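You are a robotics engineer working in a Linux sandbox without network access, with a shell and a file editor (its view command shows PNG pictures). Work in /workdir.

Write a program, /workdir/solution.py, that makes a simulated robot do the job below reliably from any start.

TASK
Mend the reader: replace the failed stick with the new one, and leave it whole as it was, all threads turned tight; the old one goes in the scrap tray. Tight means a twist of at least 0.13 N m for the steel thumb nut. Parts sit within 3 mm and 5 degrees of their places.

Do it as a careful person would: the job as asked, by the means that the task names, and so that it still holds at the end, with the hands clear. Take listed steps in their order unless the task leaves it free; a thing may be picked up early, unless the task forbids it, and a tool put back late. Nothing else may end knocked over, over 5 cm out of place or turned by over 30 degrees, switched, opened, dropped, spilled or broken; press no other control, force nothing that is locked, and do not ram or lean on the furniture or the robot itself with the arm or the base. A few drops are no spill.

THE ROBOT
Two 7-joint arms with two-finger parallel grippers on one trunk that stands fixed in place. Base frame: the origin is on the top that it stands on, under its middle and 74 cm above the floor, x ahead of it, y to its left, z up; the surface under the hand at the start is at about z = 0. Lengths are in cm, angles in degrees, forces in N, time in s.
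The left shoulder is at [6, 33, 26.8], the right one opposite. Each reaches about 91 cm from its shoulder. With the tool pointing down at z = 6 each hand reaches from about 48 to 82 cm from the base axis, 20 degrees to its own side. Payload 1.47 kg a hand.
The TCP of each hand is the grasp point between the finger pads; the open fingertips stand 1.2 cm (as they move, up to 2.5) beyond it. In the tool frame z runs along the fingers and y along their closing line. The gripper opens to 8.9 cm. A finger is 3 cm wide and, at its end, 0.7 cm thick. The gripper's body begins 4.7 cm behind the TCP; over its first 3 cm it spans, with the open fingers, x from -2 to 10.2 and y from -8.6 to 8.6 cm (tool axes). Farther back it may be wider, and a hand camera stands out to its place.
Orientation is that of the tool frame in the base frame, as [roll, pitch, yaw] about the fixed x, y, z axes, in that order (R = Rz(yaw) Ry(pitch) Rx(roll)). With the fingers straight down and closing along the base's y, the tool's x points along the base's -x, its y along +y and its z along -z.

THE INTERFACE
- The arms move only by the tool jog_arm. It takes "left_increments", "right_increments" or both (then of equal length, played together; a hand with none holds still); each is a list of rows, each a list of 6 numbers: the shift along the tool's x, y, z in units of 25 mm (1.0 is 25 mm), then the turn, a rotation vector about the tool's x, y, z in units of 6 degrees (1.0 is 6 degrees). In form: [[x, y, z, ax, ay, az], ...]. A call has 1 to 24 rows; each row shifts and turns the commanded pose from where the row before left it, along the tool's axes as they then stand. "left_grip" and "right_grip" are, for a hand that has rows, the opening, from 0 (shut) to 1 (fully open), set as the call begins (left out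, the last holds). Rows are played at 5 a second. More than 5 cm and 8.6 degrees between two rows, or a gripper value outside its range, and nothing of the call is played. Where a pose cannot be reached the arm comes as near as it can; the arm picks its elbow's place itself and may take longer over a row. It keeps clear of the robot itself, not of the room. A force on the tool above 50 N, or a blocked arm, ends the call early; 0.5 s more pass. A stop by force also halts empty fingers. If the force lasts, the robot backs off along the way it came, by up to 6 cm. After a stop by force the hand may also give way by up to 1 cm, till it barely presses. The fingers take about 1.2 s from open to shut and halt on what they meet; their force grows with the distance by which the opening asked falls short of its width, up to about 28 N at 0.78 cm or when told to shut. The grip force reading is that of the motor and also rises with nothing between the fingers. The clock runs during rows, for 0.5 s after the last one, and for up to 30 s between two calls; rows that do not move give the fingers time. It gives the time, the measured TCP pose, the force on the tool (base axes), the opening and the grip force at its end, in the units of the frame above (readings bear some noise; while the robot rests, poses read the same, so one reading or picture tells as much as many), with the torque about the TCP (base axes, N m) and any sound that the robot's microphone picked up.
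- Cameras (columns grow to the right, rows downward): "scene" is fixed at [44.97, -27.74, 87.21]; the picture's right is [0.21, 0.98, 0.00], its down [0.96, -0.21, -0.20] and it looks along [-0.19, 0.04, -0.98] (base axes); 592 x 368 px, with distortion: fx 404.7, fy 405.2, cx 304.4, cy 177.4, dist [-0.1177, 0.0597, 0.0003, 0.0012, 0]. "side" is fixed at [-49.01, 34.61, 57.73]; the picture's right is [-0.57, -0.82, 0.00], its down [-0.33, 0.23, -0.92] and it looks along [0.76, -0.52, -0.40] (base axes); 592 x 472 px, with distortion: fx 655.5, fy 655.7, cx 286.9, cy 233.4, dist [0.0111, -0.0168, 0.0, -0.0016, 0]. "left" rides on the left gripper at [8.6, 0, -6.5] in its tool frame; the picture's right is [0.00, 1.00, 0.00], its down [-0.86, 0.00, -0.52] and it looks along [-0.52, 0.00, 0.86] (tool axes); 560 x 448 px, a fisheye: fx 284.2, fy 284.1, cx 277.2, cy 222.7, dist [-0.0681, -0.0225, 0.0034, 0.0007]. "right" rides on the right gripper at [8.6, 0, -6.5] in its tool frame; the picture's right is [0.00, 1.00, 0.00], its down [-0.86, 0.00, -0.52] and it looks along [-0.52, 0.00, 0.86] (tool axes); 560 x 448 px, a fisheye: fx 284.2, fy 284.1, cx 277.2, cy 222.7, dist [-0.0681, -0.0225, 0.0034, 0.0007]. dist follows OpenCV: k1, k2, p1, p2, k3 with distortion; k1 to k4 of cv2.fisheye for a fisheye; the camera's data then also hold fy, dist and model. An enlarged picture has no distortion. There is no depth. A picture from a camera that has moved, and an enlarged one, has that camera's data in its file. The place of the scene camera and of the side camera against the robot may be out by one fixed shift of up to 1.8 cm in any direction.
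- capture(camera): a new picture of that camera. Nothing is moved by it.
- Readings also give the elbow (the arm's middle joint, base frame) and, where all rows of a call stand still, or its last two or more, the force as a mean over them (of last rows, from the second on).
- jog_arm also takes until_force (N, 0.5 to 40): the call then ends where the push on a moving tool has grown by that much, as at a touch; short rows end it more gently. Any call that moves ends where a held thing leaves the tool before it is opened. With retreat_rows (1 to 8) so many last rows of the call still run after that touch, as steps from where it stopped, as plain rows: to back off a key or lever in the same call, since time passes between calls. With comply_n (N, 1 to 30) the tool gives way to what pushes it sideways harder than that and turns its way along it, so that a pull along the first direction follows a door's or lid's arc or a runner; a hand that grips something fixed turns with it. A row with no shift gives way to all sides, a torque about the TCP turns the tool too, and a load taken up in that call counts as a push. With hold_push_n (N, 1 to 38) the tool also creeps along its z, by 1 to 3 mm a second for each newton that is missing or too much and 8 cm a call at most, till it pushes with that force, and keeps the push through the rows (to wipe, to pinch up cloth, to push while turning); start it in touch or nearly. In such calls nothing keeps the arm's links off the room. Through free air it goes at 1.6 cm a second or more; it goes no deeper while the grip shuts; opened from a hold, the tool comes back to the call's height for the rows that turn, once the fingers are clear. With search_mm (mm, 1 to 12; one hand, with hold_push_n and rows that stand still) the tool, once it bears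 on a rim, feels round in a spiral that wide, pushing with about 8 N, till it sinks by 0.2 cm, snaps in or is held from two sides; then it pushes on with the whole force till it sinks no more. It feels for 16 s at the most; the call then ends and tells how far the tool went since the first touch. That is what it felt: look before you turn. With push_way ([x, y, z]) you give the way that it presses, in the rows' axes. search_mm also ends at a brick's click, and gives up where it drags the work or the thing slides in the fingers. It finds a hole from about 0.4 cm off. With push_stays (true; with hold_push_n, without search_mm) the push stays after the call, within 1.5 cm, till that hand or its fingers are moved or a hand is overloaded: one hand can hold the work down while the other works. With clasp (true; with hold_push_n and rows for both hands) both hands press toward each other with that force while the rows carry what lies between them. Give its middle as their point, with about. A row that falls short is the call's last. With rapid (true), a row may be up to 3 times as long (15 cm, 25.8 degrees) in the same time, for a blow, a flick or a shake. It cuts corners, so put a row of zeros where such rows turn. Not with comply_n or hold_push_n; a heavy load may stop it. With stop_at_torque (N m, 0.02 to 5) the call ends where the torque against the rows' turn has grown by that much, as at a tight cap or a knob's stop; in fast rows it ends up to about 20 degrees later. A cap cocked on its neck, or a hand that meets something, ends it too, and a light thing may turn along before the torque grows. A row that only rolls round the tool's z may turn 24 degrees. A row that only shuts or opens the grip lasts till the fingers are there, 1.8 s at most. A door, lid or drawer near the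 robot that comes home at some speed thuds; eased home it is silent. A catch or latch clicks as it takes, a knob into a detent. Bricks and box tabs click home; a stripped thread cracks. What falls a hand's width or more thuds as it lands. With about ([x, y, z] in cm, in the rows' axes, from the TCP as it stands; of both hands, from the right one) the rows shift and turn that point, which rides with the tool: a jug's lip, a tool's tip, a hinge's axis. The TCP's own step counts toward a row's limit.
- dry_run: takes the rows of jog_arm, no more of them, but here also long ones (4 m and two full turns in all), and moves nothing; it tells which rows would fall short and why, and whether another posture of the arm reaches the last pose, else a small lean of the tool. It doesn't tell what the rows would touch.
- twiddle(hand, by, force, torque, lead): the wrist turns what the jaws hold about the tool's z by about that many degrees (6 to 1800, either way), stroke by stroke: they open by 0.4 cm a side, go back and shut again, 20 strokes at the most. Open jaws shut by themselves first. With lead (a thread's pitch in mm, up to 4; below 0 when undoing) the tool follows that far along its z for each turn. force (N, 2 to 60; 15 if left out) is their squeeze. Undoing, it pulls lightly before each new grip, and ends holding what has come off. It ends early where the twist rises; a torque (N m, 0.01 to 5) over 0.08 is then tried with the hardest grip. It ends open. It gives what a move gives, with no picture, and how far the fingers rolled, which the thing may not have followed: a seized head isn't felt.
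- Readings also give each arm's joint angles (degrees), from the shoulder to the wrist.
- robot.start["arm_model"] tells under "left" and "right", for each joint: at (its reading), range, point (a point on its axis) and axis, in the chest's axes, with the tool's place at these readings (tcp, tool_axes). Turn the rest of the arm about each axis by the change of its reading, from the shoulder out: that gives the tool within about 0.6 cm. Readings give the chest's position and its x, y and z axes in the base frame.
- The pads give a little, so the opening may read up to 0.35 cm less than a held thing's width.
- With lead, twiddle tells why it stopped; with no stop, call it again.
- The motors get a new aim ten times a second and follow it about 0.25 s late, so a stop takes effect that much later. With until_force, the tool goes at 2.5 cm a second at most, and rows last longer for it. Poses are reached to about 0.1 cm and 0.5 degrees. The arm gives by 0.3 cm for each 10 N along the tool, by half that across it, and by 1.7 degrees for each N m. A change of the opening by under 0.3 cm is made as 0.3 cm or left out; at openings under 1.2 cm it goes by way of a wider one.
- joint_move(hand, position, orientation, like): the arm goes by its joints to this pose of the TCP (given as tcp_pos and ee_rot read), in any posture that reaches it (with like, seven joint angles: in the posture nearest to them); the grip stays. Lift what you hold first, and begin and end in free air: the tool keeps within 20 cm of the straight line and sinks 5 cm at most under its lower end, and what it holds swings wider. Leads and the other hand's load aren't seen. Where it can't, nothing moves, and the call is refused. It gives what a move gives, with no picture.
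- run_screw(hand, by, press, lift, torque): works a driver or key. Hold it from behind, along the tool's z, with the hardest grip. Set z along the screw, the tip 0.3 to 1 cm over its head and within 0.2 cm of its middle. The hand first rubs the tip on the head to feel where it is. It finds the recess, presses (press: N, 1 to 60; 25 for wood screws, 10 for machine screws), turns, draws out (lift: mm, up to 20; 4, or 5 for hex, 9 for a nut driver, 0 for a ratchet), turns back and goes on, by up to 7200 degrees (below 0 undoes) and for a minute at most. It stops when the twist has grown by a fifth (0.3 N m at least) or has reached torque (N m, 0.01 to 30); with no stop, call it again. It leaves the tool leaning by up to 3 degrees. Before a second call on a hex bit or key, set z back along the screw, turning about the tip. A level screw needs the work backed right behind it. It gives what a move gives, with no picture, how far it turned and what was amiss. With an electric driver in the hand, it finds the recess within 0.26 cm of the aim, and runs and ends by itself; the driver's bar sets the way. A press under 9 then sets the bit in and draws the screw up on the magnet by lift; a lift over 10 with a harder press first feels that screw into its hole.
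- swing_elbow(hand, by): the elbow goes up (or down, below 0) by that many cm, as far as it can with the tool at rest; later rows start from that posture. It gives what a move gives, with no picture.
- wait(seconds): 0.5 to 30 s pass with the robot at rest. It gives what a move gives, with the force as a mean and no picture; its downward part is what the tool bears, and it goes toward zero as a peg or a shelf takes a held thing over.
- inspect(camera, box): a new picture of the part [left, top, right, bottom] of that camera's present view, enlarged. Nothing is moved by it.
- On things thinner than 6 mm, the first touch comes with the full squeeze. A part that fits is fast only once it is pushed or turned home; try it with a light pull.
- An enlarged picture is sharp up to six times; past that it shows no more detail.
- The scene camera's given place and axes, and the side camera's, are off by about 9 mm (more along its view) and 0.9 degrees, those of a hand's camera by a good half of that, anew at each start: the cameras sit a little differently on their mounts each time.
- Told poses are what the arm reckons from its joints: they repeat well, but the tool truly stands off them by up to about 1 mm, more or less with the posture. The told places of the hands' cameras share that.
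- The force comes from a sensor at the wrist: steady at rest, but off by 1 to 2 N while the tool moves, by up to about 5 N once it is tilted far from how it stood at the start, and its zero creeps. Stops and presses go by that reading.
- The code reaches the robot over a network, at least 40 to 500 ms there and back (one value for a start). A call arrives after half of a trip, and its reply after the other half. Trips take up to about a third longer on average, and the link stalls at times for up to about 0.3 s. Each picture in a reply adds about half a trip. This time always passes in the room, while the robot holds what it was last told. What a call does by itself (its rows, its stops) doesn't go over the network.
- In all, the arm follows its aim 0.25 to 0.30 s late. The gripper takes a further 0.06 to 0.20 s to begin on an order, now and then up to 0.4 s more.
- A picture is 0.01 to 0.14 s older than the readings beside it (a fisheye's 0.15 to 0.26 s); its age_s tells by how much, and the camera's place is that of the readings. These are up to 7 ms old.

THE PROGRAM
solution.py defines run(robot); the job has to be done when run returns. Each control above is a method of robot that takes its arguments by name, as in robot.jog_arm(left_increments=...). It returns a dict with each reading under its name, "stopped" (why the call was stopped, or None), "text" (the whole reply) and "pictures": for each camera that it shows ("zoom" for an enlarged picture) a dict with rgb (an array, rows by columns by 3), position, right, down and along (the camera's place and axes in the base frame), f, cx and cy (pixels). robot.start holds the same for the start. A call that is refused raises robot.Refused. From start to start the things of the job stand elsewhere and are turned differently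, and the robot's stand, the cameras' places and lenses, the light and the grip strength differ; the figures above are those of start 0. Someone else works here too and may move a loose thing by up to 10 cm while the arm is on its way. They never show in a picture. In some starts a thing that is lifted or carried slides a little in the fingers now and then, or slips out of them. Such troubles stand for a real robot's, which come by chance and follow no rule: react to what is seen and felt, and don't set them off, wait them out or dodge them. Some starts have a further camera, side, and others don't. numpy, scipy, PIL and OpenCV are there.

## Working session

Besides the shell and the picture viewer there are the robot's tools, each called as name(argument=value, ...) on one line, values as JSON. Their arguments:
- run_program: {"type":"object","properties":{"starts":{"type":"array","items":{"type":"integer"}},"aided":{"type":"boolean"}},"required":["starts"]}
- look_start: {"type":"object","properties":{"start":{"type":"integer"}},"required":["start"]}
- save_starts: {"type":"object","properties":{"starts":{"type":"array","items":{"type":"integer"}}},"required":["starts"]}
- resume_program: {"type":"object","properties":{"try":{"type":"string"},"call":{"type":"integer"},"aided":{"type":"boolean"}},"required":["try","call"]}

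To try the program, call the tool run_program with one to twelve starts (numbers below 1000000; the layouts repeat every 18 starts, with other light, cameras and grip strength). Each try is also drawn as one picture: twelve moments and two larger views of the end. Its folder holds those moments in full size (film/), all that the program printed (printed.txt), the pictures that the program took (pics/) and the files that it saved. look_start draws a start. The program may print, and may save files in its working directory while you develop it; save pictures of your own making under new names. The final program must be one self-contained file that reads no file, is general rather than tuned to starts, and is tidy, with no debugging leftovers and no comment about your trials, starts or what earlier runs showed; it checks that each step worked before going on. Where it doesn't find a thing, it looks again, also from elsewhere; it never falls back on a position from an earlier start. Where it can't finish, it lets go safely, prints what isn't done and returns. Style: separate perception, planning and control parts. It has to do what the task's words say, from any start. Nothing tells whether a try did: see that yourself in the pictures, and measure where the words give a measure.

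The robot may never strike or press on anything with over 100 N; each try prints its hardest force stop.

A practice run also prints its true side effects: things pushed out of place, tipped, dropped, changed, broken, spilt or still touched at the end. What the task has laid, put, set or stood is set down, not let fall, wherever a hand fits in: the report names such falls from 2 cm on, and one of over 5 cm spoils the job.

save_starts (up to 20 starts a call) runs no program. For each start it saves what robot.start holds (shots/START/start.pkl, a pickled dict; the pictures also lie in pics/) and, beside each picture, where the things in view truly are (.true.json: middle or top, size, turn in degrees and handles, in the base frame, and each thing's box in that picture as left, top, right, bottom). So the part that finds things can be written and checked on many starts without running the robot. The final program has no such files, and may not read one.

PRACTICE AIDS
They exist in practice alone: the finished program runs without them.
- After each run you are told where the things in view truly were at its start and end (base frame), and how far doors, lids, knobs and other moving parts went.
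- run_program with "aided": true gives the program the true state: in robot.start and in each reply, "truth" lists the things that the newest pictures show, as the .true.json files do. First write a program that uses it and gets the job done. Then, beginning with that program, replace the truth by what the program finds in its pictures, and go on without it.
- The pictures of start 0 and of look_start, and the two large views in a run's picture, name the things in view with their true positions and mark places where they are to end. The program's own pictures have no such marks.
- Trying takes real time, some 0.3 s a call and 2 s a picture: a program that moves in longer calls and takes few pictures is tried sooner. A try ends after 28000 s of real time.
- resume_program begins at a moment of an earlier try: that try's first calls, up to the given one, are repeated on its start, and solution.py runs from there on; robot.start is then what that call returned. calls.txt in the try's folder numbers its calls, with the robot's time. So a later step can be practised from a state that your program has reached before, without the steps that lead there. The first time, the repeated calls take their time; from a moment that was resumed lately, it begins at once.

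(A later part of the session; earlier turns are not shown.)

```bash
cd /workdir && ls && wc -l src/*.py && ls dev && ls runs | tail -15
```

```text
dev
pics
runs
shots
solution.py
src
src_v31
src_v33
start0
   176 src/00_head.py
   275 src/10_parts.py
   251 src/20_vision.py
   214 src/25_search.py
   131 src/27_world.py
    98 src/30_arms.py
   251 src/33_planner.py
   156 src/36_grasps.py
   247 src/40_arm.py
   191 src/43_scout.py
   229 src/46_handler.py
   354 src/50_job.py
  2573 total
__pycache__
build.py
ed.py
ev.sh
lg.sh
lib.py
m.png
m1.py
m2.pkl
m2.py
measure.py
mont.py
mount_r1.pkl
offline.py
p_twist.py
prof.py
scenes0.png
scenes1.png
shapes0.py
t_body.py
t_col.py
t_fallen.py
t_fgrasp.py
t_floor.py
t_gaps.py
t_pair.py
t_plan.py
t_plug.py
t_plug2.py
t_plug3.py
t_refit.py
t_regress.py
t_search.py
t_sep.py
t_views.py
tail.py
truth.py
undefined.py
views.py
032_start20
032_start21
032_start22
033_start24
033_start25
033_start26
033_start27
033_start28
033_start29
033_start30
033_start31
033_start32
033_start33
033_start34
033_start35
```

```bash
cd /workdir && cat src/50_job.py
```

```text
# ======================================================================================
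# The job
# ======================================================================================

class Job(Handler):
    SWING = 23.5        # how far the jaws may roll to each side beside the hood
    TIGHT, JUST_TIGHT = 0.22, 0.17      # N m, the second for jaws that slip; the task asks for 0.13 at least
    PLUG_HOLDS, STICK_HOLDS = (36, 38, 40), (25, 32, 36)    # how hard the reader is held down, from try to try

    def __init__(self, robot):
        super().__init__(robot)
        self.seats = dict(SEATS)

    def steps(self):
        first, second = NUTS
        return [("find the reader, the new stick and the tray", self.survey),
                ("undo the first nut", lambda: self.unscrew(first)),
                ("put the first nut aside", lambda: self.transfer(first)),
                ("undo the second nut", lambda: self.unscrew(second)),
                ("put the second nut aside", lambda: self.transfer(second)),
                ("take the hood off", lambda: self.transfer("hood")),
                ("take the heat sink off", lambda: self.transfer("heat sink")),
                ("look into the reader", self.look_inside),
                ("pull the plug", self.pull_plug),
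                ("draw the old stick from its socket", self.unseat_stick),
                ("put the old stick in the tray", self.scrap_stick),
                ("lay the new stick in", self.lay_stick),
                ("push the new stick home", self.seat_stick),
                ("push the plug in", self.fit_plug),
                ("put the heat sink on", lambda: self.fit_cover("heat sink")),
                ("put the hood on", lambda: self.fit_cover("hood")),
                ("put the first nut on", lambda: self.fit_nut(first)),
                ("tighten the first nut", lambda: self.tighten(first)),
                ("put the second nut on", lambda: self.fit_nut(second)),
                ("tighten the second nut", lambda: self.tighten(second)),
                ("check the work", self.check)]

    def seat(self, name):
        return self.world.pose("reader") @ self.seats[name]

    # ---- finding things

    def survey(self):
        world = self.world
        for name in SEATS:
            if name != "new stick":
                world.put(name, SEATS[name], "reader")
        self.discover("reader")
        self.map_table()
        for hand in HANDS[::-1]:
            self.calibrate(self.use(hand))
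        self.align_overhead()
        self.discover("tray")
        self.discover("new stick")
        self.map_table()

    def look_over(self, name):
        """Looks at a thing from straight above; gives the arm that did."""
        for _ in range(4):
            pose = self.world.pose(name)
            arm = self.hover_over(place_of(pose), 12, yaw_of(pose) + np.arange(0, 360, 45))
            if self.locate(arm, name):
                return arm
        raise Failure(f"the {name} does not stay where it is seen")

    def look_inside(self):
        """Only the open reader shows at which end its socket is."""
        before = self.world.pose("reader")
        self.look_over("reader")
        if apart(before, self.world.pose("reader"))[1] > 90:
            for name in ("heat sink", "hood", *NUTS):
                self.seats[name] = turn(z=180) @ self.seats[name]

    # ---- nuts

    def grab_nut(self, nut, way):
        """Puts open jaws round a nut, rolled back for a stroke; gives the arm and that pose."""
        for _ in range(3):
            arm, grasp = self.reach_for(nut, swing=self.SWING)
            start = self.seat(nut) @ grasp @ turn(z=-way * self.SWING)
            if self.come_down(arm, start):
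                return arm, start
            arm.rise(self.HOVER)
        raise Failure(f"the fingers can't get round the {nut}")

    def stroke(self, arm, way, firm, **options):
        """Shuts the jaws and rolls them through one stroke, a firm one slowly; way 1 tightens and -1 undoes."""
        rows, squeeze = (12, 1.0) if firm else (2, 0.4)
        roll = [0, 0, 0, 0, 0, way * 2 * self.SWING / rows]
        stopped = arm.jog([STILL] + [roll] * rows, NUT_GRASP.width - squeeze, **options)
        if abs(arm.opening - NUT_GRASP.width) > 0.3:
            raise Failure("the nut is not between the fingers")
        return stopped

    def swing_back(self, arm, start):
        roll = np.clip(between(arm.aim, start)[5] / 2, -24, 24)
        arm.jog([STILL] + [[0, 0, 0, 0, 0, roll]] * 2, NUT_GRASP.width + 0.6)

    def unscrew(self, nut):
        arm, start = self.grab_nut(nut, -1)
        for count in range(1, 80):
            self.stroke(arm, -1, firm=count <= 2)
            if count >= 42 and count % 3 == 0 and self.light_pull(arm) < 1.6:
                arm.grip(NUT_GRASP.opening)
                arm.rise(self.HOVER)
                self.world.put(nut, raised(self.seats[nut], THREAD_LENGTH), "reader")
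                return
            self.swing_back(arm, start)
        raise Failure(f"the {nut} does not come off its thread")

    @staticmethod
    def light_pull(arm):
        """Pulls lightly at what the jaws hold and lets it down again; gives the force that it withstood."""
        rest, lift = arm.force, arm.step_along(UP, 0.13)
        arm.jog([lift, lift, STILL, STILL])
        pull = rest[2] - arm.force[2]
        arm.jog([-lift, -lift])
        return pull

    def fit_nut(self, nut):
        place = Place("reader", raised(self.seats[nut], THREAD_LENGTH))
        self.transfer(nut, [place], functools.partial(self.slide_on, depth=STUD_TOP - place.offset[2, 3]),
                      self.SWING)

    def run_down(self, arm, start):
        """Turns a nut until two strokes in a row have ended at the full twist; tells whether they did."""
        stops = 0
        for count in range(70):
            twist = self.TIGHT if count < 56 else self.JUST_TIGHT
            stopped = self.stroke(arm, 1, firm=stops > 0 or count >= 40, stop_at_torque=twist)
            stops = stops + 1 if stopped and "torque" in stopped else 0
            if stops == 2:
                return True
            self.swing_back(arm, start)
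        return False

    def tighten(self, nut):
        for _ in range(3):
            arm, start = self.grab_nut(nut, 1)
            tight = self.run_down(arm, start)
            arm.grip(NUT_GRASP.opening)
            arm.rise(self.HOVER)
            self.world.put(nut, self.seats[nut], "reader")
            self.locate(arm, nut, self.seat(nut))
            seen = self.refit(arm, nut, (0, 0, 0.7, 0, 0, 0))
            if tight and seen and near(nut, self.seat(nut), self.world.pose(nut), 0.25, 4):
                return
        raise Failure(f"the {nut} does not come tight on the hood")

    # ---- covers

    def fit_cover(self, name):
        place = Place("reader", self.seats[name])
        self.transfer(name, [place], functools.partial(self.slide_on, depth=STUD_TOP - place.offset[2, 3]))

    # ---- work with two hands

    def take_places(self, holds, works):
        """Brings one hand near a hold on the reader and the other near its work on it.

        Gives the holding arm, its tool pose, the working arm and its pose in the reader's frame.
        """
        world = self.world
        for _ in range(4):
            hand, *chosen = self.planner.choose_pair(*[[(world.pose("reader") @ pose, *rest) for pose, *rest in options]
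                                                       for options in (holds, works)])
            holder, worker = self.use(hand), self.arms[other_hand(hand)]
            hold, work = holds[chosen[0]], works[chosen[1]]
            if self.stand_by(holder, *hold[:2]):
                tool = world.pose("reader") @ hold[0]
                if self.stand_by(worker, *work[:2]):
                    return holder, tool, worker, work[0]
            self.stand_back(holder, worker)
        raise Failure("the hands do not get to their places at the reader")

    def stand_by(self, arm, pose, opening):
        tool = self.world.pose("reader") @ pose
        arm.grip(opening)
        return self.travel(arm, tool @ shift(z=-5.5), tool) and self.locate(arm, "reader")

    def stand_back(self, holder, worker):
        """Draws the free hands back along their fingers, and sends the holding one away."""
        for arm in (worker, holder):
            if not arm.at_rest and not arm.load:
                arm.move(arm.pose @ shift(z=-8), pace=1.5)
        self.rest(holder)

    def join_in(self, worker, work, grasp):
        """Grips with the second hand once the first has its hold; tells whether that went well."""
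        if not self.locate(worker, "reader", self.world.pose("reader") @ work):
            return False
        tool = self.world.pose("reader") @ work
        return self.come_down(worker, tool, -tool[:3, 2]) and self.close_on(worker, grasp)

    @staticmethod
    def press_down(arm, tool, force):
        """Leans shut fingers on the reader until they bear this force."""
        if arm.feel(raised(tool, 0.7), 6, 0.5):
            return False
        arm.zero_force()
        arm.feel(raised(tool, -0.4), 4, 0.15)
        return arm.is_at(tool, 0.4) and arm.bear(force)

    def pull_plug(self):
        grasp = GRASPS["plug"]
        works = [(SEATS["plug"] @ turn(z=yaw) @ pose, grasp.opening, cost + abs(yaw) / 40)
                 for yaw in (0, -25, 25) for pose, cost in grasps_of("plug")]
        for force in self.PLUG_HOLDS:
            holder, hold, worker, work = self.take_places(stick_presses(), works)
            to_socket = self.world.pose("reader")[:3, 0]    # a press away from it would unseat the stick
            if self.press_down(holder, hold, force * UP - 3 * to_socket) and self.join_in(worker, work, grasp):
                tool = worker.pose
                if worker.urge(UP, 0.6 * force + 5, 1.2):
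                    worker.feel(raised(tool, 1.6), 8, 0.2)
                is_out = worker.push[2] > -3.5 and abs(worker.opening - grasp.width) < 0.25
                worker.ease()
                if is_out:
                    self.attach(worker, "plug", tool)
            holder.ease()
            if not worker.load:
                worker.grip(grasp.opening)
            self.stand_back(holder, worker)
            if worker.load:
                return self.transfer("plug")
        raise Failure("the plug does not come out")

    def fit_plug(self):
        """Stands the plug in its hole and presses it home; without a click it has to withstand a light pull."""
        places = [Place("reader", raised(SEATS["plug"], PLUG_PROUD) @ turn(z=yaw), abs(yaw) / 40)
                  for yaw in (0, -20, 20)]
        for _ in range(3):
            self.transfer("plug", places, functools.partial(self.slide_on, depth=PIN_LENGTH - PLUG_PROUD))
            if self.press_plug() or self.plug_holds():
                return self.world.put("plug", SEATS["plug"], "reader")
        raise Failure("the plug does not go home")

    def press_plug(self):
        """Presses on the plug with shut fingers; tells whether it clicked."""
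        poses, _, costs = map(np.array, zip(*plug_presses()))
        for _ in range(4):
            hand, index = self.planner.choose_visit(self.world.pose("reader") @ poses, extra=costs)
            arm = self.use(hand)
            if self.stand_by(arm, poses[index], 0.0):
                self.press_down(arm, self.world.pose("reader") @ poses[index], 39 * UP)
                clicked = bool(arm.heard)
                arm.ease()
                arm.rise(self.HOVER)
                return clicked
        return False

    def plug_holds(self):
        arm, grasp = self.reach_for("plug")
        holds = (self.come_down(arm, self.world.pose("plug") @ grasp) and self.close_on(arm, GRASPS["plug"])
                 and self.light_pull(arm) > 2.5)
        arm.grip(GRASPS["plug"].opening)
        arm.rise(self.HOVER)
        return holds

    def slide_stick(self, name, way, travel, force):
        """Pushes (way 1) or pulls (-1) the stick in the bay while the other hand holds the reader down."""
        works = [(self.world.offset(name) @ shift(-0.1) @ pose, STICK_GRASP.opening, cost)
                 for pose, cost in grasps_of(name)]
        holder, hold, worker, work = self.take_places(plate_presses(), works)
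        if self.press_down(holder, hold, force * UP) and self.join_in(worker, work, STICK_GRASP):
            tool, along = worker.pose, way * self.world.pose("reader")[:3, 0]
            if way > 0:
                worker.bear(4 * UP)
            if worker.urge(along, force + 3, travel) and way < 0:
                worker.ease()
                worker.feel(shift(*travel * along) @ tool, 4, 0.1)
            worker.ease()
        worker.grip(STICK_GRASP.opening)
        holder.ease()
        self.stand_back(holder, worker)
        self.measure_stick(worker, name)

    def measure_stick(self, arm, name):
        """How far the stick lies behind its seat."""
        seat = self.seats[name]
        self.world.put(name, seat @ shift(-STICK_TRAVEL / 2), "reader")
        self.locate(arm, "reader")
        if not self.refit(arm, name, (0.7, 0.15, 0, 0, 0, 1.5)):
            raise Failure(f"the {name} is not in the bay")
        self.locate(arm, "reader")

    def stick_gap(self, name):
        return self.seats[name][0, 3] - self.world.offset(name)[0, 3]

    def unseat_stick(self):
        self.measure_stick(self.look_over("reader"), "old stick")
        for force in self.STICK_HOLDS:
            self.slide_stick("old stick", -1, max(STICK_TRAVEL - self.stick_gap("old stick"), 0.1), force)
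            if self.stick_gap("old stick") > STICK_TRAVEL - 0.14:
                return
        raise Failure("the old stick does not leave its socket")

    def seat_stick(self):
        for force in self.STICK_HOLDS:
            self.slide_stick("new stick", 1, self.stick_gap("new stick") + 0.6, force)
            if self.stick_gap("new stick") < 0.12:
                self.world.put("new stick", self.seats["new stick"], "reader")
                return
        raise Failure("the new stick does not go home")

    # ---- sticks

    def scrap_stick(self):
        places = [Place("tray", flat(x, 0, TRAY_FLOOR, yaw) @ shift(0.28), abs(x) / 2)
                  for x in (0, -1.2, 1.2) for yaw in (0, 180)]
        self.transfer("old stick", places, self.set_down)

    def lay_stick(self):
        place = Place("reader", SEATS["new stick"] @ shift(-STICK_TRAVEL - 0.04))
        self.transfer("new stick", [place], functools.partial(self.slide_on, depth=0.45))

    # ---- the end

    def check(self):
        """A last look at the whole reader; then the hands go away."""
        self.look_over("reader")
        self.clear_view()

    def let_go(self):
        """Sets down what is still held, if need be where the hand is, and takes the hands away."""
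        for arm in sorted(self.arms.values(), key=lambda arm: bool(arm.load)):
            with contextlib.suppress(Failure):
                if arm.load:
                    self.transfer(arm.load)
            with contextlib.suppress(Failure):
                if arm.load:
                    arm.feel(raised(arm.pose, -arm.pose[2, 3]), 4, 0.4)
                    self.release(arm, Place(None, self.world.pose(arm.load)))
                elif not arm.at_rest:
                    arm.ease()
                    arm.grip(arm.opening + 1.2)
                    arm.glide([arm.pose @ shift(z=-8)], 1.0)
        with contextlib.suppress(Failure):
            self.clear_view()


def run(robot):
    job = Job(robot)
    steps = job.steps()
    for index, (label, step) in enumerate(steps):
        try:
            step()
        except Failure as trouble:
            print(f"Could not {label}: {trouble}.")
            job.let_go()
            print("Not done: " + "; ".join(label for label, _ in steps[index:]) + ".")
            return
    print("The reader is mended.")
```

```bash
cd /workdir && cat src/46_handler.py
```

```text
class Handler(Scout):
    """Takes parts, carries them and sets them down."""

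    HOVER = 4.5     # how far over its work a hand stops to look
    TRIES = ((0, 0), (0, 0.1), (0, -0.1), (0.12, 0), (-0.12, 0))

    def __init__(self, robot):
        super().__init__(robot)
        self.parking = Parking(self.arms, self.world, self.floor)

    def goals(self, places, grasp):
        """The tool poses that put a part, held like this, in each place, and their costs."""
        poses = np.array([self.world.at(place) for place in places])
        return poses @ grasp, [place.cost for place in places] + 100 * ~clear_of_table(poses @ grasp, poses)

    def ways_to_hold(self, name, places):
        """The grasps of a part where it is: (spin of the part, grasp, cost)."""
        world = self.world
        if name in self.fallen:
            options = fallen_grasps(name, world.pose(name), world.solids(without=[name]), self.planner.random)
            return [(spin, grasp, cost + self.goals(places, grasp)[1].min()) for spin, grasp, cost in options]
        free_yaw = not SHAPES[name].repeat and world.root(name) != "reader"
        return [(turn(z=yaw), *grasp) for yaw in range(0, 360, 30 if free_yaw else 360) for grasp in grasps_of(name)]

    def reach_for(self, name, places=(), swing=0.0, place_swing=0.0):
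        """Brings an open hand over a part and measures it; gives the arm and the grasp.

        places: where the part may have to go next.
        """
        world = self.world
        for _ in range(5):
            options = self.ways_to_hold(name, places)
            hand, index = self.planner.choose_visit(
                [world.pose(name) @ spin @ grasp for spin, grasp, _ in options], swing=swing,
                goals=(lambda k: self.goals(places, options[k][1])) if places else None, goal_swing=place_swing,
                extra=np.array([cost for _, _, cost in options]))
            spin, grasp, _ = options[index]
            world.put(name, world.offset(name) @ spin, world.parent(name))
            arm, tool = self.use(hand), world.pose(name) @ grasp
            arm.grip(GRASPS[name].opening)
            focus = world.pose(name) if world.root(name) == "reader" else None
            if self.travel(arm, raised(tool, self.HOVER), tool, swing) and self.locate(arm, name, focus):
                return arm, grasp
        raise Unreachable(f"no hand gets over the {name}")

    def come_down(self, arm, tool, way=UP):
        """Brings the fingers round a part, from that side; tells whether they got there freely."""
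        above = shift(*2.4 * unit(way - way @ tool[:3, 1] * tool[:3, 1])) @ tool
        if arm.feel(above, 6, 0.5):
            return False
        arm.settle(above)
        arm.zero_force()
        return not arm.feel(tool, 5, 0.4) and arm.is_at(tool, 0.25) or arm.is_at(tool, 0.12)

    def close_on(self, arm, grasp):
        """Shuts the fingers hard; tells whether they hold something of the grasp's width."""
        arm.grip(grasp.width - 1)
        return abs(arm.opening - grasp.width) < 0.25

    def attach(self, arm, name, tool):
        """Notes that the fingers shut on the part at this tool pose, which centred and squared it."""
        held = inverse(tool) @ self.world.pose(name)
        square = turn(y=np.degrees(np.arctan2(held[0, 2], held[2, 2]))) @ turn(z=0 if held[1, 1] > 0 else 180)
        self.world.put(name, shift(held[0, 3], 0, held[2, 3]) @ square, arm.name)

    def release(self, arm, place):
        name = arm.load
        self.world.put(name, place.offset, place.parent)
        self.fallen.pop(name, None)
        arm.grip(GRASPS[name].opening)
        arm.rise(self.HOVER)

    def take(self, name, places, place_swing=0.0):
        """Picks a part up; gives the arm that has it."""
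        world = self.world
        for _ in range(4):
            arm, grasp = self.reach_for(name, places, place_swing=place_swing)
            parent, offset = world.parent(name), world.offset(name)
            if self.come_down(arm, world.pose(name) @ grasp) and self.close_on(arm, GRASPS[name]):
                tool = arm.pose
                self.attach(arm, name, tool)
                arm.feel(raised(tool, 2.2), 9, 0.25)
                if arm.push[2] > -4:    # more would be the reader, caught on the part
                    return arm
                arm.feel(tool, 8, 0.3)
                world.put(name, offset, parent)
            arm.grip(GRASPS[name].opening)
            arm.rise(self.HOVER)
        raise Failure(f"the {name} could not be picked up")

    def carry_to(self, arm, places, swing=0.0):
        """Carries the load over one of its places, measures both and gives that place."""
        world, name = self.world, arm.load
        long_part = SHAPES[name].radius > 6
        for _ in range(5):
            tools, costs = self.goals(places, inverse(world.offset(name)))
            index = self.planner.choose_goal(arm.name, tools, costs, swing)
            place, hover = places[index], raised(tools[index], 3.0)
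            if place.parent and long_part:      # it would hide its place
                sides = np.array([hover @ shift(y=aside) for aside in (-7, 7)])
                hover = sides[self.planner.choose_goal(arm.name, sides)]
                hover = lifted(hover, self.planner.clear_height(arm.name, hover[None]))
            focus = world.at(place) if place.parent == "reader" and not long_part else None
            arrived = self.travel(arm, hover, tools[index], swing)
            if arrived and (place.parent is None or self.locate(arm, place.parent, focus)):
                self.check_load(arm)
                return place
        raise Unreachable(f"the hand does not get over the place for the {name}")

    def check_load(self, arm):
        """Measures how the load sits in the fingers, in which it may have slid."""
        for spans in ((0.4, 0, 0.3, 0, 5, 0), (1.2, 0, 0.8, 0, 16, 0)):
            if self.refit(arm, arm.load, spans):
                return

    def tool_for(self, arm, pose):
        return pose @ inverse(self.world.offset(arm.load))

    def height_over(self, arm, pose):
        return self.world.pose(arm.load)[2, 3] - pose[2, 3]

    def set_down(self, arm, pose):
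        """Lowers the load to this pose, or until the fingers touch just short of it; tells whether it went."""
        droop = -carry(self.tool_for(arm, pose), finger_points(arm.opening))[:, 2].min()
        pose = raised(pose, max(droop, 0))
        tool = self.tool_for(arm, pose)
        arm.settle(raised(tool, self.height_over(arm, pose)))
        if not arm.feel(raised(tool, 0.5), 5, 0.4):
            arm.feel(raised(tool, -0.4), 3.5, 0.1)
        return self.height_over(arm, pose) < 0.35

    def thread_on(self, arm, pose, depth):
        """Starts the load on studs or in a hole that it meets so far above this pose."""
        for x, y in self.TRIES:
            tool = self.tool_for(arm, pose @ shift(x, y))
            arm.move(raised(tool, self.height_over(arm, pose)), raised(tool, depth + 0.35), pace=1.5)
            arm.settle(raised(tool, depth + 0.35))
            arm.zero_force()
            for wiggled in (False, True):
                if wiggled:
                    arm.wiggle()
                arm.feel(raised(arm.aim, depth - 0.5 - self.height_over(arm, pose)), 4.5, 0.09)
                if self.height_over(arm, pose) < depth - 0.3:
                    return True
            arm.rise(0.5)
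        return False

    def slide_on(self, arm, pose, depth):
        """Starts the load like that and lowers it all the way; tells whether it is down."""
        if not self.thread_on(arm, pose, depth):
            return False
        arm.feel(raised(arm.aim, -self.height_over(arm, pose) - 0.1), 7, 0.12)
        return self.height_over(arm, pose) < 0.18

    def put_aside(self, arm, pose):
        """Lowers the load to one of its refuges; tells whether it went."""
        if arm.load != "plug" or lean_of(pose) > 45:
            return self.set_down(arm, pose)
        self.slide_on(arm, pose, PIN_LENGTH)
        return self.height_over(arm, pose) < PIN_LENGTH - 0.3

    def refuges(self, name):
        """Where a part can wait.  The plug can't stand on its pin, so it is stood in the bore of a nut."""
        if name == "plug":
            places = [Place(nut, flat(0, 0, NUT_HEIGHT, yaw)) for nut in NUTS for yaw in range(0, 360, 45)]
        else:
            places = self.parking.places(name)
        if name in self.fallen and name in LYING:   # if one grasp can't right it, it is laid where the next one can
            spots = [place.offset for place in self.parking.places(name, 40)]
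            costs = self.planner.ease_of([spot @ shift(-2, 0, 2.5) @ pointing_down(0, -60) for spot in spots])
            places += [Place(None, spots[k] @ rest, 4 + costs[k])
                       for k in np.argsort(costs)[:8] for rest in LYING[name]]
        return places

    def move_part(self, name, places, lower, swing=0.0):
        """One try to put a part, which a hand may have already, in one of its places."""
        arm = self.arms.get(self.world.parent(name)) or self.take(name, places, swing)
        place = self.carry_to(arm, places, swing)
        if lower(arm, self.world.at(place)):
            self.release(arm, place)
            return self.confirm(arm, name)
        arm.rise(2.5)
        if place.parent is None:
            self.floor.block(carry(place.offset, SHAPES[name].corners()))
        return False

    def transfer(self, name, places=None, lower=None, swing=0.0):
        """Puts a part in one of its places, or aside if none is given.

        A part that fell, or that no hand brings there in one go, is first put aside.
        lower: brings an arm's load down to a pose and tells whether it went.
        """
        detour = False
        for _ in range(9):
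            try:
                if places is None or detour or name in self.fallen:
                    detour = not self.move_part(name, self.refuges(name), self.put_aside)
                    if places is None and not detour:
                        return
                elif self.move_part(name, places, lower, swing):
                    return
            except Dropped as drop:
                print(f"Trouble: {drop}; looking for it.")
                self.find_fallen(name)
            except Unreachable as trouble:
                print(f"Trouble: {trouble}; trying another way.")
                detour = True
        raise Failure(f"the {name} does not go into its place")

    def confirm(self, arm, name):
        """Looks whether a part that was let go stands in its place; if not, it counts as fallen."""
        world = self.world
        place = Place(world.parent(name), world.offset(name))
        if place.parent:
            self.locate(arm, name, world.pose(name) if place.parent == "reader" else None)
        limits = (1.0, 8) if place.parent in (None, "tray") else (0.35, 4)
        spans = (0.5, 0.3, 0.2, 0, 2, 0) if "stick" in name else (0.5, 0.5, 0, 0, 0, 3 * bool(SHAPES[name].repeat))
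        upright = lean_of(world.pose(name)) < 45
        if not (upright and self.refit(arm, name, spans) and near(name, world.at(place), world.pose(name), *limits)):
            self.find_fallen(name)
            if not (upright and near(name, world.at(place), world.pose(name), *limits)):
                return False
            del self.fallen[name]
            world.put(name, inverse(world.at(Place(place.parent, UPRIGHT))) @ world.pose(name), place.parent)
        if place.parent and SHAPES[name].repeat < 360:      # it is centred by its bore or pin
            world.put(name, place.offset, place.parent)
        return True
```

```bash
cd /workdir && cat src/40_arm.py src/43_scout.py
```

```text
# ======================================================================================
# Control
# ======================================================================================

STILL, UP = np.zeros(6), np.array([0.0, 0.0, 1.0])


class Arm:
    """One arm with its gripper and camera.

    pose is where the tool is read to be.  aim is where it was told to be, which is what rows start from;
    the two differ by the arm's give while it is strained by a push or pull.
    """

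    ROW_UNITS, FULL_OPENING = np.array([2.5, 2.5, 2.5, 6, 6, 6]), 8.9
    GIVE = 0.045    # cm for each N

    def __init__(self, robot, name, world, arms):
        self.robot, self.name, self.world, self.arms = robot, name, world, arms
        self.chain = Chain(robot.start["arm_model"][name], robot.start["chest position"])
        self.camera = Camera(robot, name, doubt=1.2)
        self.at_rest = self.strained = False
        self.read(robot.start)
        self.aim, self.free_force = self.pose, self.force
        self.mount = inverse(self.pose) @ self.camera.first.pose

    def read(self, reply):
        self.pose = shift(*reply[f"{self.name}_tcp_pos"])
        self.pose[:3, :3] = Rotation.from_euler("xyz", reply[f"{self.name}_ee_rot"], degrees=True).as_matrix()
        self.joints = np.array(reply[f"{self.name}_joint angles"])
        self.force, self.torque = np.array(reply[f"{self.name}_force"]), np.array(reply[f"{self.name}_wrist_torque"])
        self.opening = reply[f"{self.name}_grip_width"]
        self.heard = reply.get("heard")
        self.world.put(self.name, self.pose)

    @property
    def load(self):
        """The name of the part in the fingers, if any."""
        return next(iter(self.world.riders(self.name)), None)

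    def call(self, control, **arguments):
        try:
            reply = getattr(self.robot, control)(**arguments)
        except self.robot.Refused as refusal:
            raise Failure(f"the robot refused a move ({refusal})") from refusal
        for arm in self.arms.values():
            arm.read(reply)
            if reply["stopped"] and arm.strained:       # a stop gives both arms a new aim
                arm.aim = shift(*-self.GIVE * arm.push) @ arm.pose
        return reply["stopped"]

    def jog(self, steps, opening=None, **options):
        """Plays steps along the tool's axes; gives the reason if they were cut short."""
        options[f"{self.name}_increments"] = (np.array(steps) / self.ROW_UNITS).tolist()
        if opening is not None:
            options[f"{self.name}_grip"] = float(np.clip(opening / self.FULL_OPENING, 0, 1))
        stopped = self.call("jog_arm", **options)
        self.track(functools.reduce(nudge, steps, self.aim), stopped)
        return stopped

    def track(self, aim, stopped):
        """Notes the aim after a move.  The tool stands a little off it by chance, so readings count in part."""
        if self.strained:
            self.aim = self.aim if stopped else aim
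        elif not stopped and self.is_at(aim, 0.16, 0.8):
            self.aim = nudge(aim, 0.3 * between(aim, self.pose))
        else:
            self.aim = self.pose
        self.feel_load(stopped)

    def feel_load(self, stopped):
        """Raises Dropped if the fingers have closed where the load was."""
        name = self.load
        if name and stopped:
            self.call("wait", seconds=0.6)
        if name and abs(self.opening - GRASPS[name].width) > 0.4:
            self.world.put(name, levelled(self.world.pose(name)))
            self.strained = False
            self.grip(GRASPS[name].opening)
            raise Dropped(f"the {name} slipped out of the fingers")

    def grip(self, opening):
        self.jog([STILL], opening)

    def glide(self, poses, pace=3.5, opening=None, **options):
        """Goes straight through the poses at so many cm a row; a pose given twice is a short halt."""
        steps, here = [], self.aim
        for pose in poses:
            distance, angle = apart(here, pose)
            count = int(max(distance / pace, angle / 7.5)) + 1
            way, rotation = (place_of(pose) - place_of(here)) / count, between(here, pose)[3:] / count
            for _ in range(count):
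                steps.append(np.r_[way @ here[:3, :3], rotation])
                here = nudge(here, steps[-1])
        steps.append(STILL)
        for first in range(0, len(steps), 24):
            stopped = self.jog(steps[first:first + 24], opening, **options)
            if stopped:
                return stopped
        return None

    def is_at(self, pose, distance=0.6, angle=2.5):
        return bool(np.all(np.less(apart(self.pose, pose), (distance, angle))))

    def move(self, *poses, pace=3.5):
        """Goes through free air."""
        stopped = self.glide(poses, pace)
        if stopped or not self.is_at(poses[-1], 1.5, 5):
            raise Failure(f"the {self.name} arm did not get there ({stopped or 'out of reach'})")

    def settle(self, pose):
        """Goes to a nearby pose and makes up for the small errors of the move."""
        for _ in range(3):
            if np.any(np.greater(apart(self.aim, pose), (0.035, 0.25))):
                self.move(pose, pace=1.5)

    def feel(self, pose, force, pace):
        """Goes toward a pose until it touches something; tells whether it did."""
        return self.glide([pose], pace, until_force=force) is not None

    def rise(self, height, pace=1.5):
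        self.move(raised(self.aim, height), pace=pace)

    def jump(self, pose, posture):
        """Goes by the joints, which can change the arm's posture; tells whether the robot found a way."""
        angles = Rotation.from_matrix(pose[:3, :3]).as_euler("xyz", degrees=True)
        try:
            stopped = self.call("joint_move", hand=self.name, position=place_of(pose).tolist(),
                                orientation=angles.tolist(), like=np.asarray(posture).tolist())
        except Failure:
            return False
        self.track(pose, stopped)
        return not stopped

    def step_along(self, way, length):
        return np.r_[length * way @ self.pose[:3, :3], 0, 0, 0]

    @property
    def push(self):
        """The force on the tool, less what was read when it was last known to be free."""
        return self.force - self.free_force

    def zero_force(self):
        self.free_force = self.force

    def urge(self, way, limit, travel):
        """Pushes or pulls bit by bit and gives way sideways; true once it clicks or has come so far with ease."""
        start, bearing, self.strained = place_of(self.pose), self.push, True
        for _ in range(30):
            sideways = np.cross(way, np.cross(self.push - bearing, way))
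            stopped = self.jog([self.step_along(way + sideways / 6, 0.07)] * 2 + [STILL])
            resistance = -self.push @ way
            if self.heard:
                return True
            if stopped or resistance > limit or (place_of(self.pose) - start) @ way > travel:
                return not stopped and resistance < 4
        return False

    def bear(self, force):
        """Leans on what it touches; true once the tool bears this force, or at a click."""
        start, self.strained = place_of(self.pose), True
        for _ in range(16):
            surplus = self.push - force
            if np.linalg.norm(surplus) < 2.5 or self.heard:
                return True
            step = self.step_along(unit(surplus), min(0.013 * np.linalg.norm(surplus), 0.14))
            if self.jog([step, step, STILL]) or np.linalg.norm(place_of(self.pose) - start) > 0.8:
                break
        return False

    def ease(self):
        """Takes the strain off the tool without moving it."""
        self.glide([self.pose], 0.3)
        self.strained = False

    def wiggle(self):
        """Circles on what it touches, pressing lightly, so that a part finds its hole."""
        pressed, self.strained = raised(self.aim, -0.2), True
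        rings = np.vstack([polygon(0, 0, radius, 8) for radius in (0.15, 0.26)])
        self.glide([pressed] + [shift(x, y) @ pressed for x, y in rings] + [pressed])
        self.ease()


class Mover:
    """Brings the hands from place to place."""

    def __init__(self, robot):
        self.world, self.floor = World(), Floor()
        self.arms = {}
        self.arms.update({hand: Arm(robot, hand, self.world, self.arms) for hand in HANDS})
        self.planner = Planner(self.arms, self.world, self.floor)

    def travel(self, arm, goal, then=None, swing=0.0):
        """Goes over all things to the goal, in a posture from which `then` can follow; true if it got there."""
        then = goal if then is None else then
        arm.at_rest = False
        for attempt in range(3):
            path, cost = self.planner.route(arm.name, goal, then, swing)
            station, posture, least = self.planner.approach(arm.name, then, swing)
            if attempt or cost > least + self.planner.JUMP * (2 if arm.load else 1):
                self.regroup(arm, station, posture)
                path, _ = self.planner.route(arm.name, goal, then, swing)
            if self.follow(arm, path):
                return True
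        self.planner.dead_ends[arm.name].append(then)
        return False

    @staticmethod
    def follow(arm, path):
        if arm.is_at(path[-1], 0.15, 0.6):
            return True
        return not arm.glide(path, 2.2 if arm.load else 3.5) and arm.is_at(path[-1])

    def regroup(self, arm, station, posture):
        """Goes up, and by the joints to a posture high over the table."""
        above = self.planner.station(arm.name, arm.pose)
        self.follow(arm, self.planner.route(arm.name, above, above)[0])
        if not arm.jump(station, posture):
            arm.jump(*self.planner.approach(arm.name, above)[:2])
            if not arm.jump(station, posture):
                self.follow(arm, self.planner.route(arm.name, station, station)[0])
                arm.jump(station, posture)

    def rest(self, arm):
        if not arm.at_rest and not self.travel(arm, self.planner.rest_pose(arm.name)):
            raise Failure(f"the {arm.name} arm finds no way back")
        arm.at_rest = True

    def clear_view(self):
        for arm in self.arms.values():
            self.rest(arm)

    def use(self, hand):
        """Gets the other arm out of the way."""
        self.rest(self.arms[other_hand(hand)])
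        return self.arms[hand]

    def hover_over(self, place, height, azimuths=range(0, 360, 45)):
        """Brings an empty hand over a place, its camera toward one of the azimuths; gives its arm."""
        tools = [shift(*place[:2], height) @ pointing_down(azimuth) for azimuth in azimuths]
        for _ in range(3):
            hand, index = self.planner.choose_visit(tools, [hand for hand in HANDS if not self.arms[hand].load])
            if self.travel(self.use(hand), tools[index]):
                return self.arms[hand]
        raise Unreachable("no hand finds a way there")


class Scout(Mover):
    """Looks for things, moving the cameras where it must."""

    SURE, CLEAR = 0.52, 0.74    # the ratings from which a thing counts as seen, and as seen beyond doubt
    READER_SLACK = (0, 0, 0.15, 0.3, 0.3, 0)

    def __init__(self, robot):
        super().__init__(robot)
        self.overhead = Camera(robot, "scene", doubt=3.0)
        self.overhead_pose = self.overhead.first.pose
        self.fallen = {}    # the parts that lie anyhow, each with the views that showed it

    def view(self, arm, points=None):
        """A view from a hand, or from the overhead camera if there is no arm."""
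        if arm is None:
            spheres = np.vstack([MAST[:-1]] + [each.chain.body(each.joints) for each in self.arms.values()])
            return self.overhead.view(self.overhead_pose, [Ball(ball[:3], ball[3] + 1.5) for ball in spheres], points)
        other = self.arms[other_hand(arm.name)]
        screens = [solid.grown(0.15) for solid in hand_solids(arm.pose, arm.opening)[:5]]
        if not other.at_rest:
            screens += [solid.grown(0.3) for solid in hand_solids(other.pose, other.opening)]
        return arm.camera.view(arm.pose @ arm.mount, screens, points, arm.pose)

    def all_but(self, name):
        """The other things, made a little larger so that none, and so no twin, can be taken for this one."""
        return [solid.grown(0.15) for solid in self.world.solids(without=[name, *self.world.riders(name)])]

    def rate(self, arm, name, guess, focus=None):
        """Looks closely for a thing at about this pose."""
        shape, doubt = self.world.shape(name), (arm.camera if arm else self.overhead).doubt
        view = self.view(arm, frame_of(shape, guess, 1.3) if focus is None else around(focus, 6.5, 4.2, 1))
        slack = self.READER_SLACK if name == "reader" and arm else STILL
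        if doubt:
            slack = (0, 0, doubt / 2, 1, 1, 0)
        ray = unit(place_of(guess) - view.eye)
        return best_of(identify(view, shape, shift(*depth * ray) @ guess, self.all_but(name), slack)
                       for depth in {0, -0.6 * doubt, 0.6 * doubt})

    def sightings(self, arm, name, middle, reach):
        """Searches a whole picture for a thing and rates the likeliest places."""
        shape = self.world.shape(name)
        for _, guess in search(self.view(arm), shape, middle, reach):
            if self.world.knows(name):      # of the ways round that look alike, it is the nearest
                change = wrap(yaw_of(self.world.pose(name)) - yaw_of(guess))
                guess = guess @ turn(z=180 * (abs(change) > 90) if shape.repeat else change)
            yield self.rate(arm, name, guess)

    def note(self, name, sightings):
        """Takes the first clear sighting, or else the best one if that is good enough; gives its rating or 0."""
        best = Sighting(0.0, None)
        for sighting in sightings:
            best = best_of([best, sighting])
            if best.rating > self.CLEAR:
                break
        if best.rating < self.SURE:
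            return 0.0
        self.world.put(name, best.pose)
        return best.rating

    def spot(self, arm, name, middle, reach):
        return self.note(name, self.sightings(arm, name, middle, reach))

    def tour(self, places, height):
        """Brings an empty hand over each of the places that one can reach; yields its arm and the place."""
        for place in places:
            with contextlib.suppress(Unreachable):
                yield self.hover_over(place, height), place

    def find(self, arm, name):
        """Looks for a thing that is not where it was: nearby, from higher up, then all over the table."""
        last = self.world.pose(name)
        for height in (14, 22, 30):
            if arm.pose[2, 3] < height:
                arm.glide([lifted(arm.pose, height)])
            if self.spot(arm, name, place_of(last), 14):
                return
        if name in GRASPS and not arm.load:
            raise Dropped(f"the {name} is not where it was")
        self.discover(name)

    def discover(self, name):
        """Searches the table about the reader: from above, then with the hands where that left doubt."""
        self.clear_view()
        middle = place_of(self.world.pose("reader")) if self.world.knows("reader") else np.array([28.0, -14.0, 0.0])
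        rating = self.spot(None, name, middle, 40)
        if rating < self.CLEAR:
            places = ([place_of(self.world.pose(name))] if rating else []) + self.floor.least_known(middle)
            if not any(self.spot(arm, name, place, 18) for arm, place in self.tour(places, 27)):
                raise Failure(f"the {name} is nowhere to be seen")
        self.world.put(name, levelled(self.world.pose(name)))

    def locate(self, arm, name, focus=None):
        """Notes where a thing, with all that rides on it, is now; true if about where it was thought."""
        name = self.world.root(name)
        before = self.world.pose(name)
        if name in self.fallen:
            if not self.follow_fallen(arm, name):
                raise Dropped(f"the {name} is not where it fell")
        else:
            here = self.rate(arm, name, levelled(before), focus)
            if not self.note(name, itertools.chain([here], self.sightings(arm, name, place_of(before), 12))):
                self.find(arm, name)
                return False
        return near(name, before, self.world.pose(name), 1.3, 8)

    def refit(self, arm, name, spans):
        """Looks how a part sits in its place or in the fingers; tells whether it was seen there."""
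        shape, guess = SHAPES[name], self.world.pose(name)
        view = self.view(arm, frame_of(shape, guess, 0.7))
        slack = (0.03, 0.03, 0.03, 0.3, 0.3, 0.3 * bool(shape.repeat))
        rating, pose = best_fit(view, shape, guess, spans, slack, self.world.solids(without=[name]))
        if rating > self.SURE:
            self.world.move(name, pose)
        return rating > self.SURE

    def rate_fallen(self, arm, name, guess, views=()):
        """Looks closely for a part that lies anyhow, and fits it with the earlier views; gives all views too."""
        views = [*views, self.view(arm, frame_of(FALLEN_SHAPES[name], guess, 2.2))]
        return fit_fallen(views, FALLEN_SHAPES[name], guess, self.all_but(name), self.planner.random), views

    def follow_fallen(self, arm, name):
        """Adds a view to those of a fallen part; tells whether they all agree."""
        sighting, views = self.rate_fallen(arm, name, self.world.pose(name), self.fallen[name][:2])
        if sighting.rating > self.SURE:
            self.world.put(name, sighting.pose)
            self.fallen[name] = views
        return sighting.rating > self.SURE

    def find_fallen(self, name):
        """Looks for a part that lies anyhow, from all sides and then farther off, until two views agree on it."""
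        grid, last = self.floor.grid, place_of(self.world.pose(name))
        for arm in self.arms.values():
            if arm.pose[2, 3] < 13:
                arm.glide([lifted(arm.pose, 13)], 1.5)
        tops = grid.grown(self.floor.terrain(self.world, without=[name]), SHAPES[name].radius + 1)
        offsets = np.vstack([[0, 0], polygon(0, 0, 6, 3), polygon(0, 0, 16, 6), polygon(0, 0, 30, 10)])
        for arm, place in self.tour(last[:2] + offsets, 16):
            guesses = search_fallen(self.view(arm), name, place, 11, functools.partial(grid.read, tops))
            looks = [self.rate_fallen(arm, name, guess) for guess in guesses]
            sighting, views = max(looks, key=lambda look: look[0].rating, default=(Sighting(0.0, None), []))
            if sighting.rating > self.SURE:
                self.world.put(name, sighting.pose)
                self.fallen[name], azimuth = views, yaw_of(arm.pose)
                for side in (1, -1):
                    arm = self.hover_over(place_of(sighting.pose), 12, azimuth + side * np.array([70, 100, 130]))
                    if self.follow_fallen(arm, name):
                        return
        raise Failure(f"the {name} is nowhere to be seen")

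    def map_table(self):
        self.clear_view()
        self.floor.forget()
        self.floor.update(self.view(None), self.world)

    def align_overhead(self):
        """Corrects the overhead camera's place by the reader, which the hands have measured."""
        self.clear_view()
        measured = self.world.pose("reader")
        if self.spot(None, "reader", place_of(measured), 6):
            seen = flat(*place_of(self.world.pose("reader")), yaw_of(self.world.pose("reader")))
            if near("reader", measured, seen, 6, 3):
                self.overhead_pose, self.overhead.doubt = measured @ inverse(seen) @ self.overhead_pose, 0.0
        self.world.put("reader", measured)

    def calibrate(self, arm):
        """Finds how the hand's camera sits on the hand, from five views of the reader."""
        for _ in range(4):
            stations = self.planner.calibration_poses(arm.name, self.world.pose("reader"))
            self.travel(arm, raised(stations[0], 6), stations[0])
            if not self.spot(arm, "reader", place_of(self.world.pose("reader")), 7):
                self.find(arm, "reader")
                continue
            shape, pose = self.world.shape("reader"), self.world.pose("reader")
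            views, poses = [], []
            for station in self.planner.calibration_poses(arm.name, pose):
                if not self.travel(arm, station):
                    continue
                view = self.view(arm, frame_of(shape, pose, 1.5))
                fit = fit_shape([view], shape, pose, (1.6, 1.6, 1.2, 0, 0, 2.5), (0, 0, 0, 1, 1, 0))
                if fit.found > self.SURE:
                    views.append(view)
                    poses.append(fit.pose)
            if len(views) >= 4:
                mount, pose, miss = fit_mount(views, shape, poses, arm.mount)
                if miss < 0.9:
                    arm.mount, arm.camera.doubt = mount, 0.0
                    self.world.put("reader", pose)
                    return
        raise Failure(f"the {arm.name} camera could not be calibrated")
```

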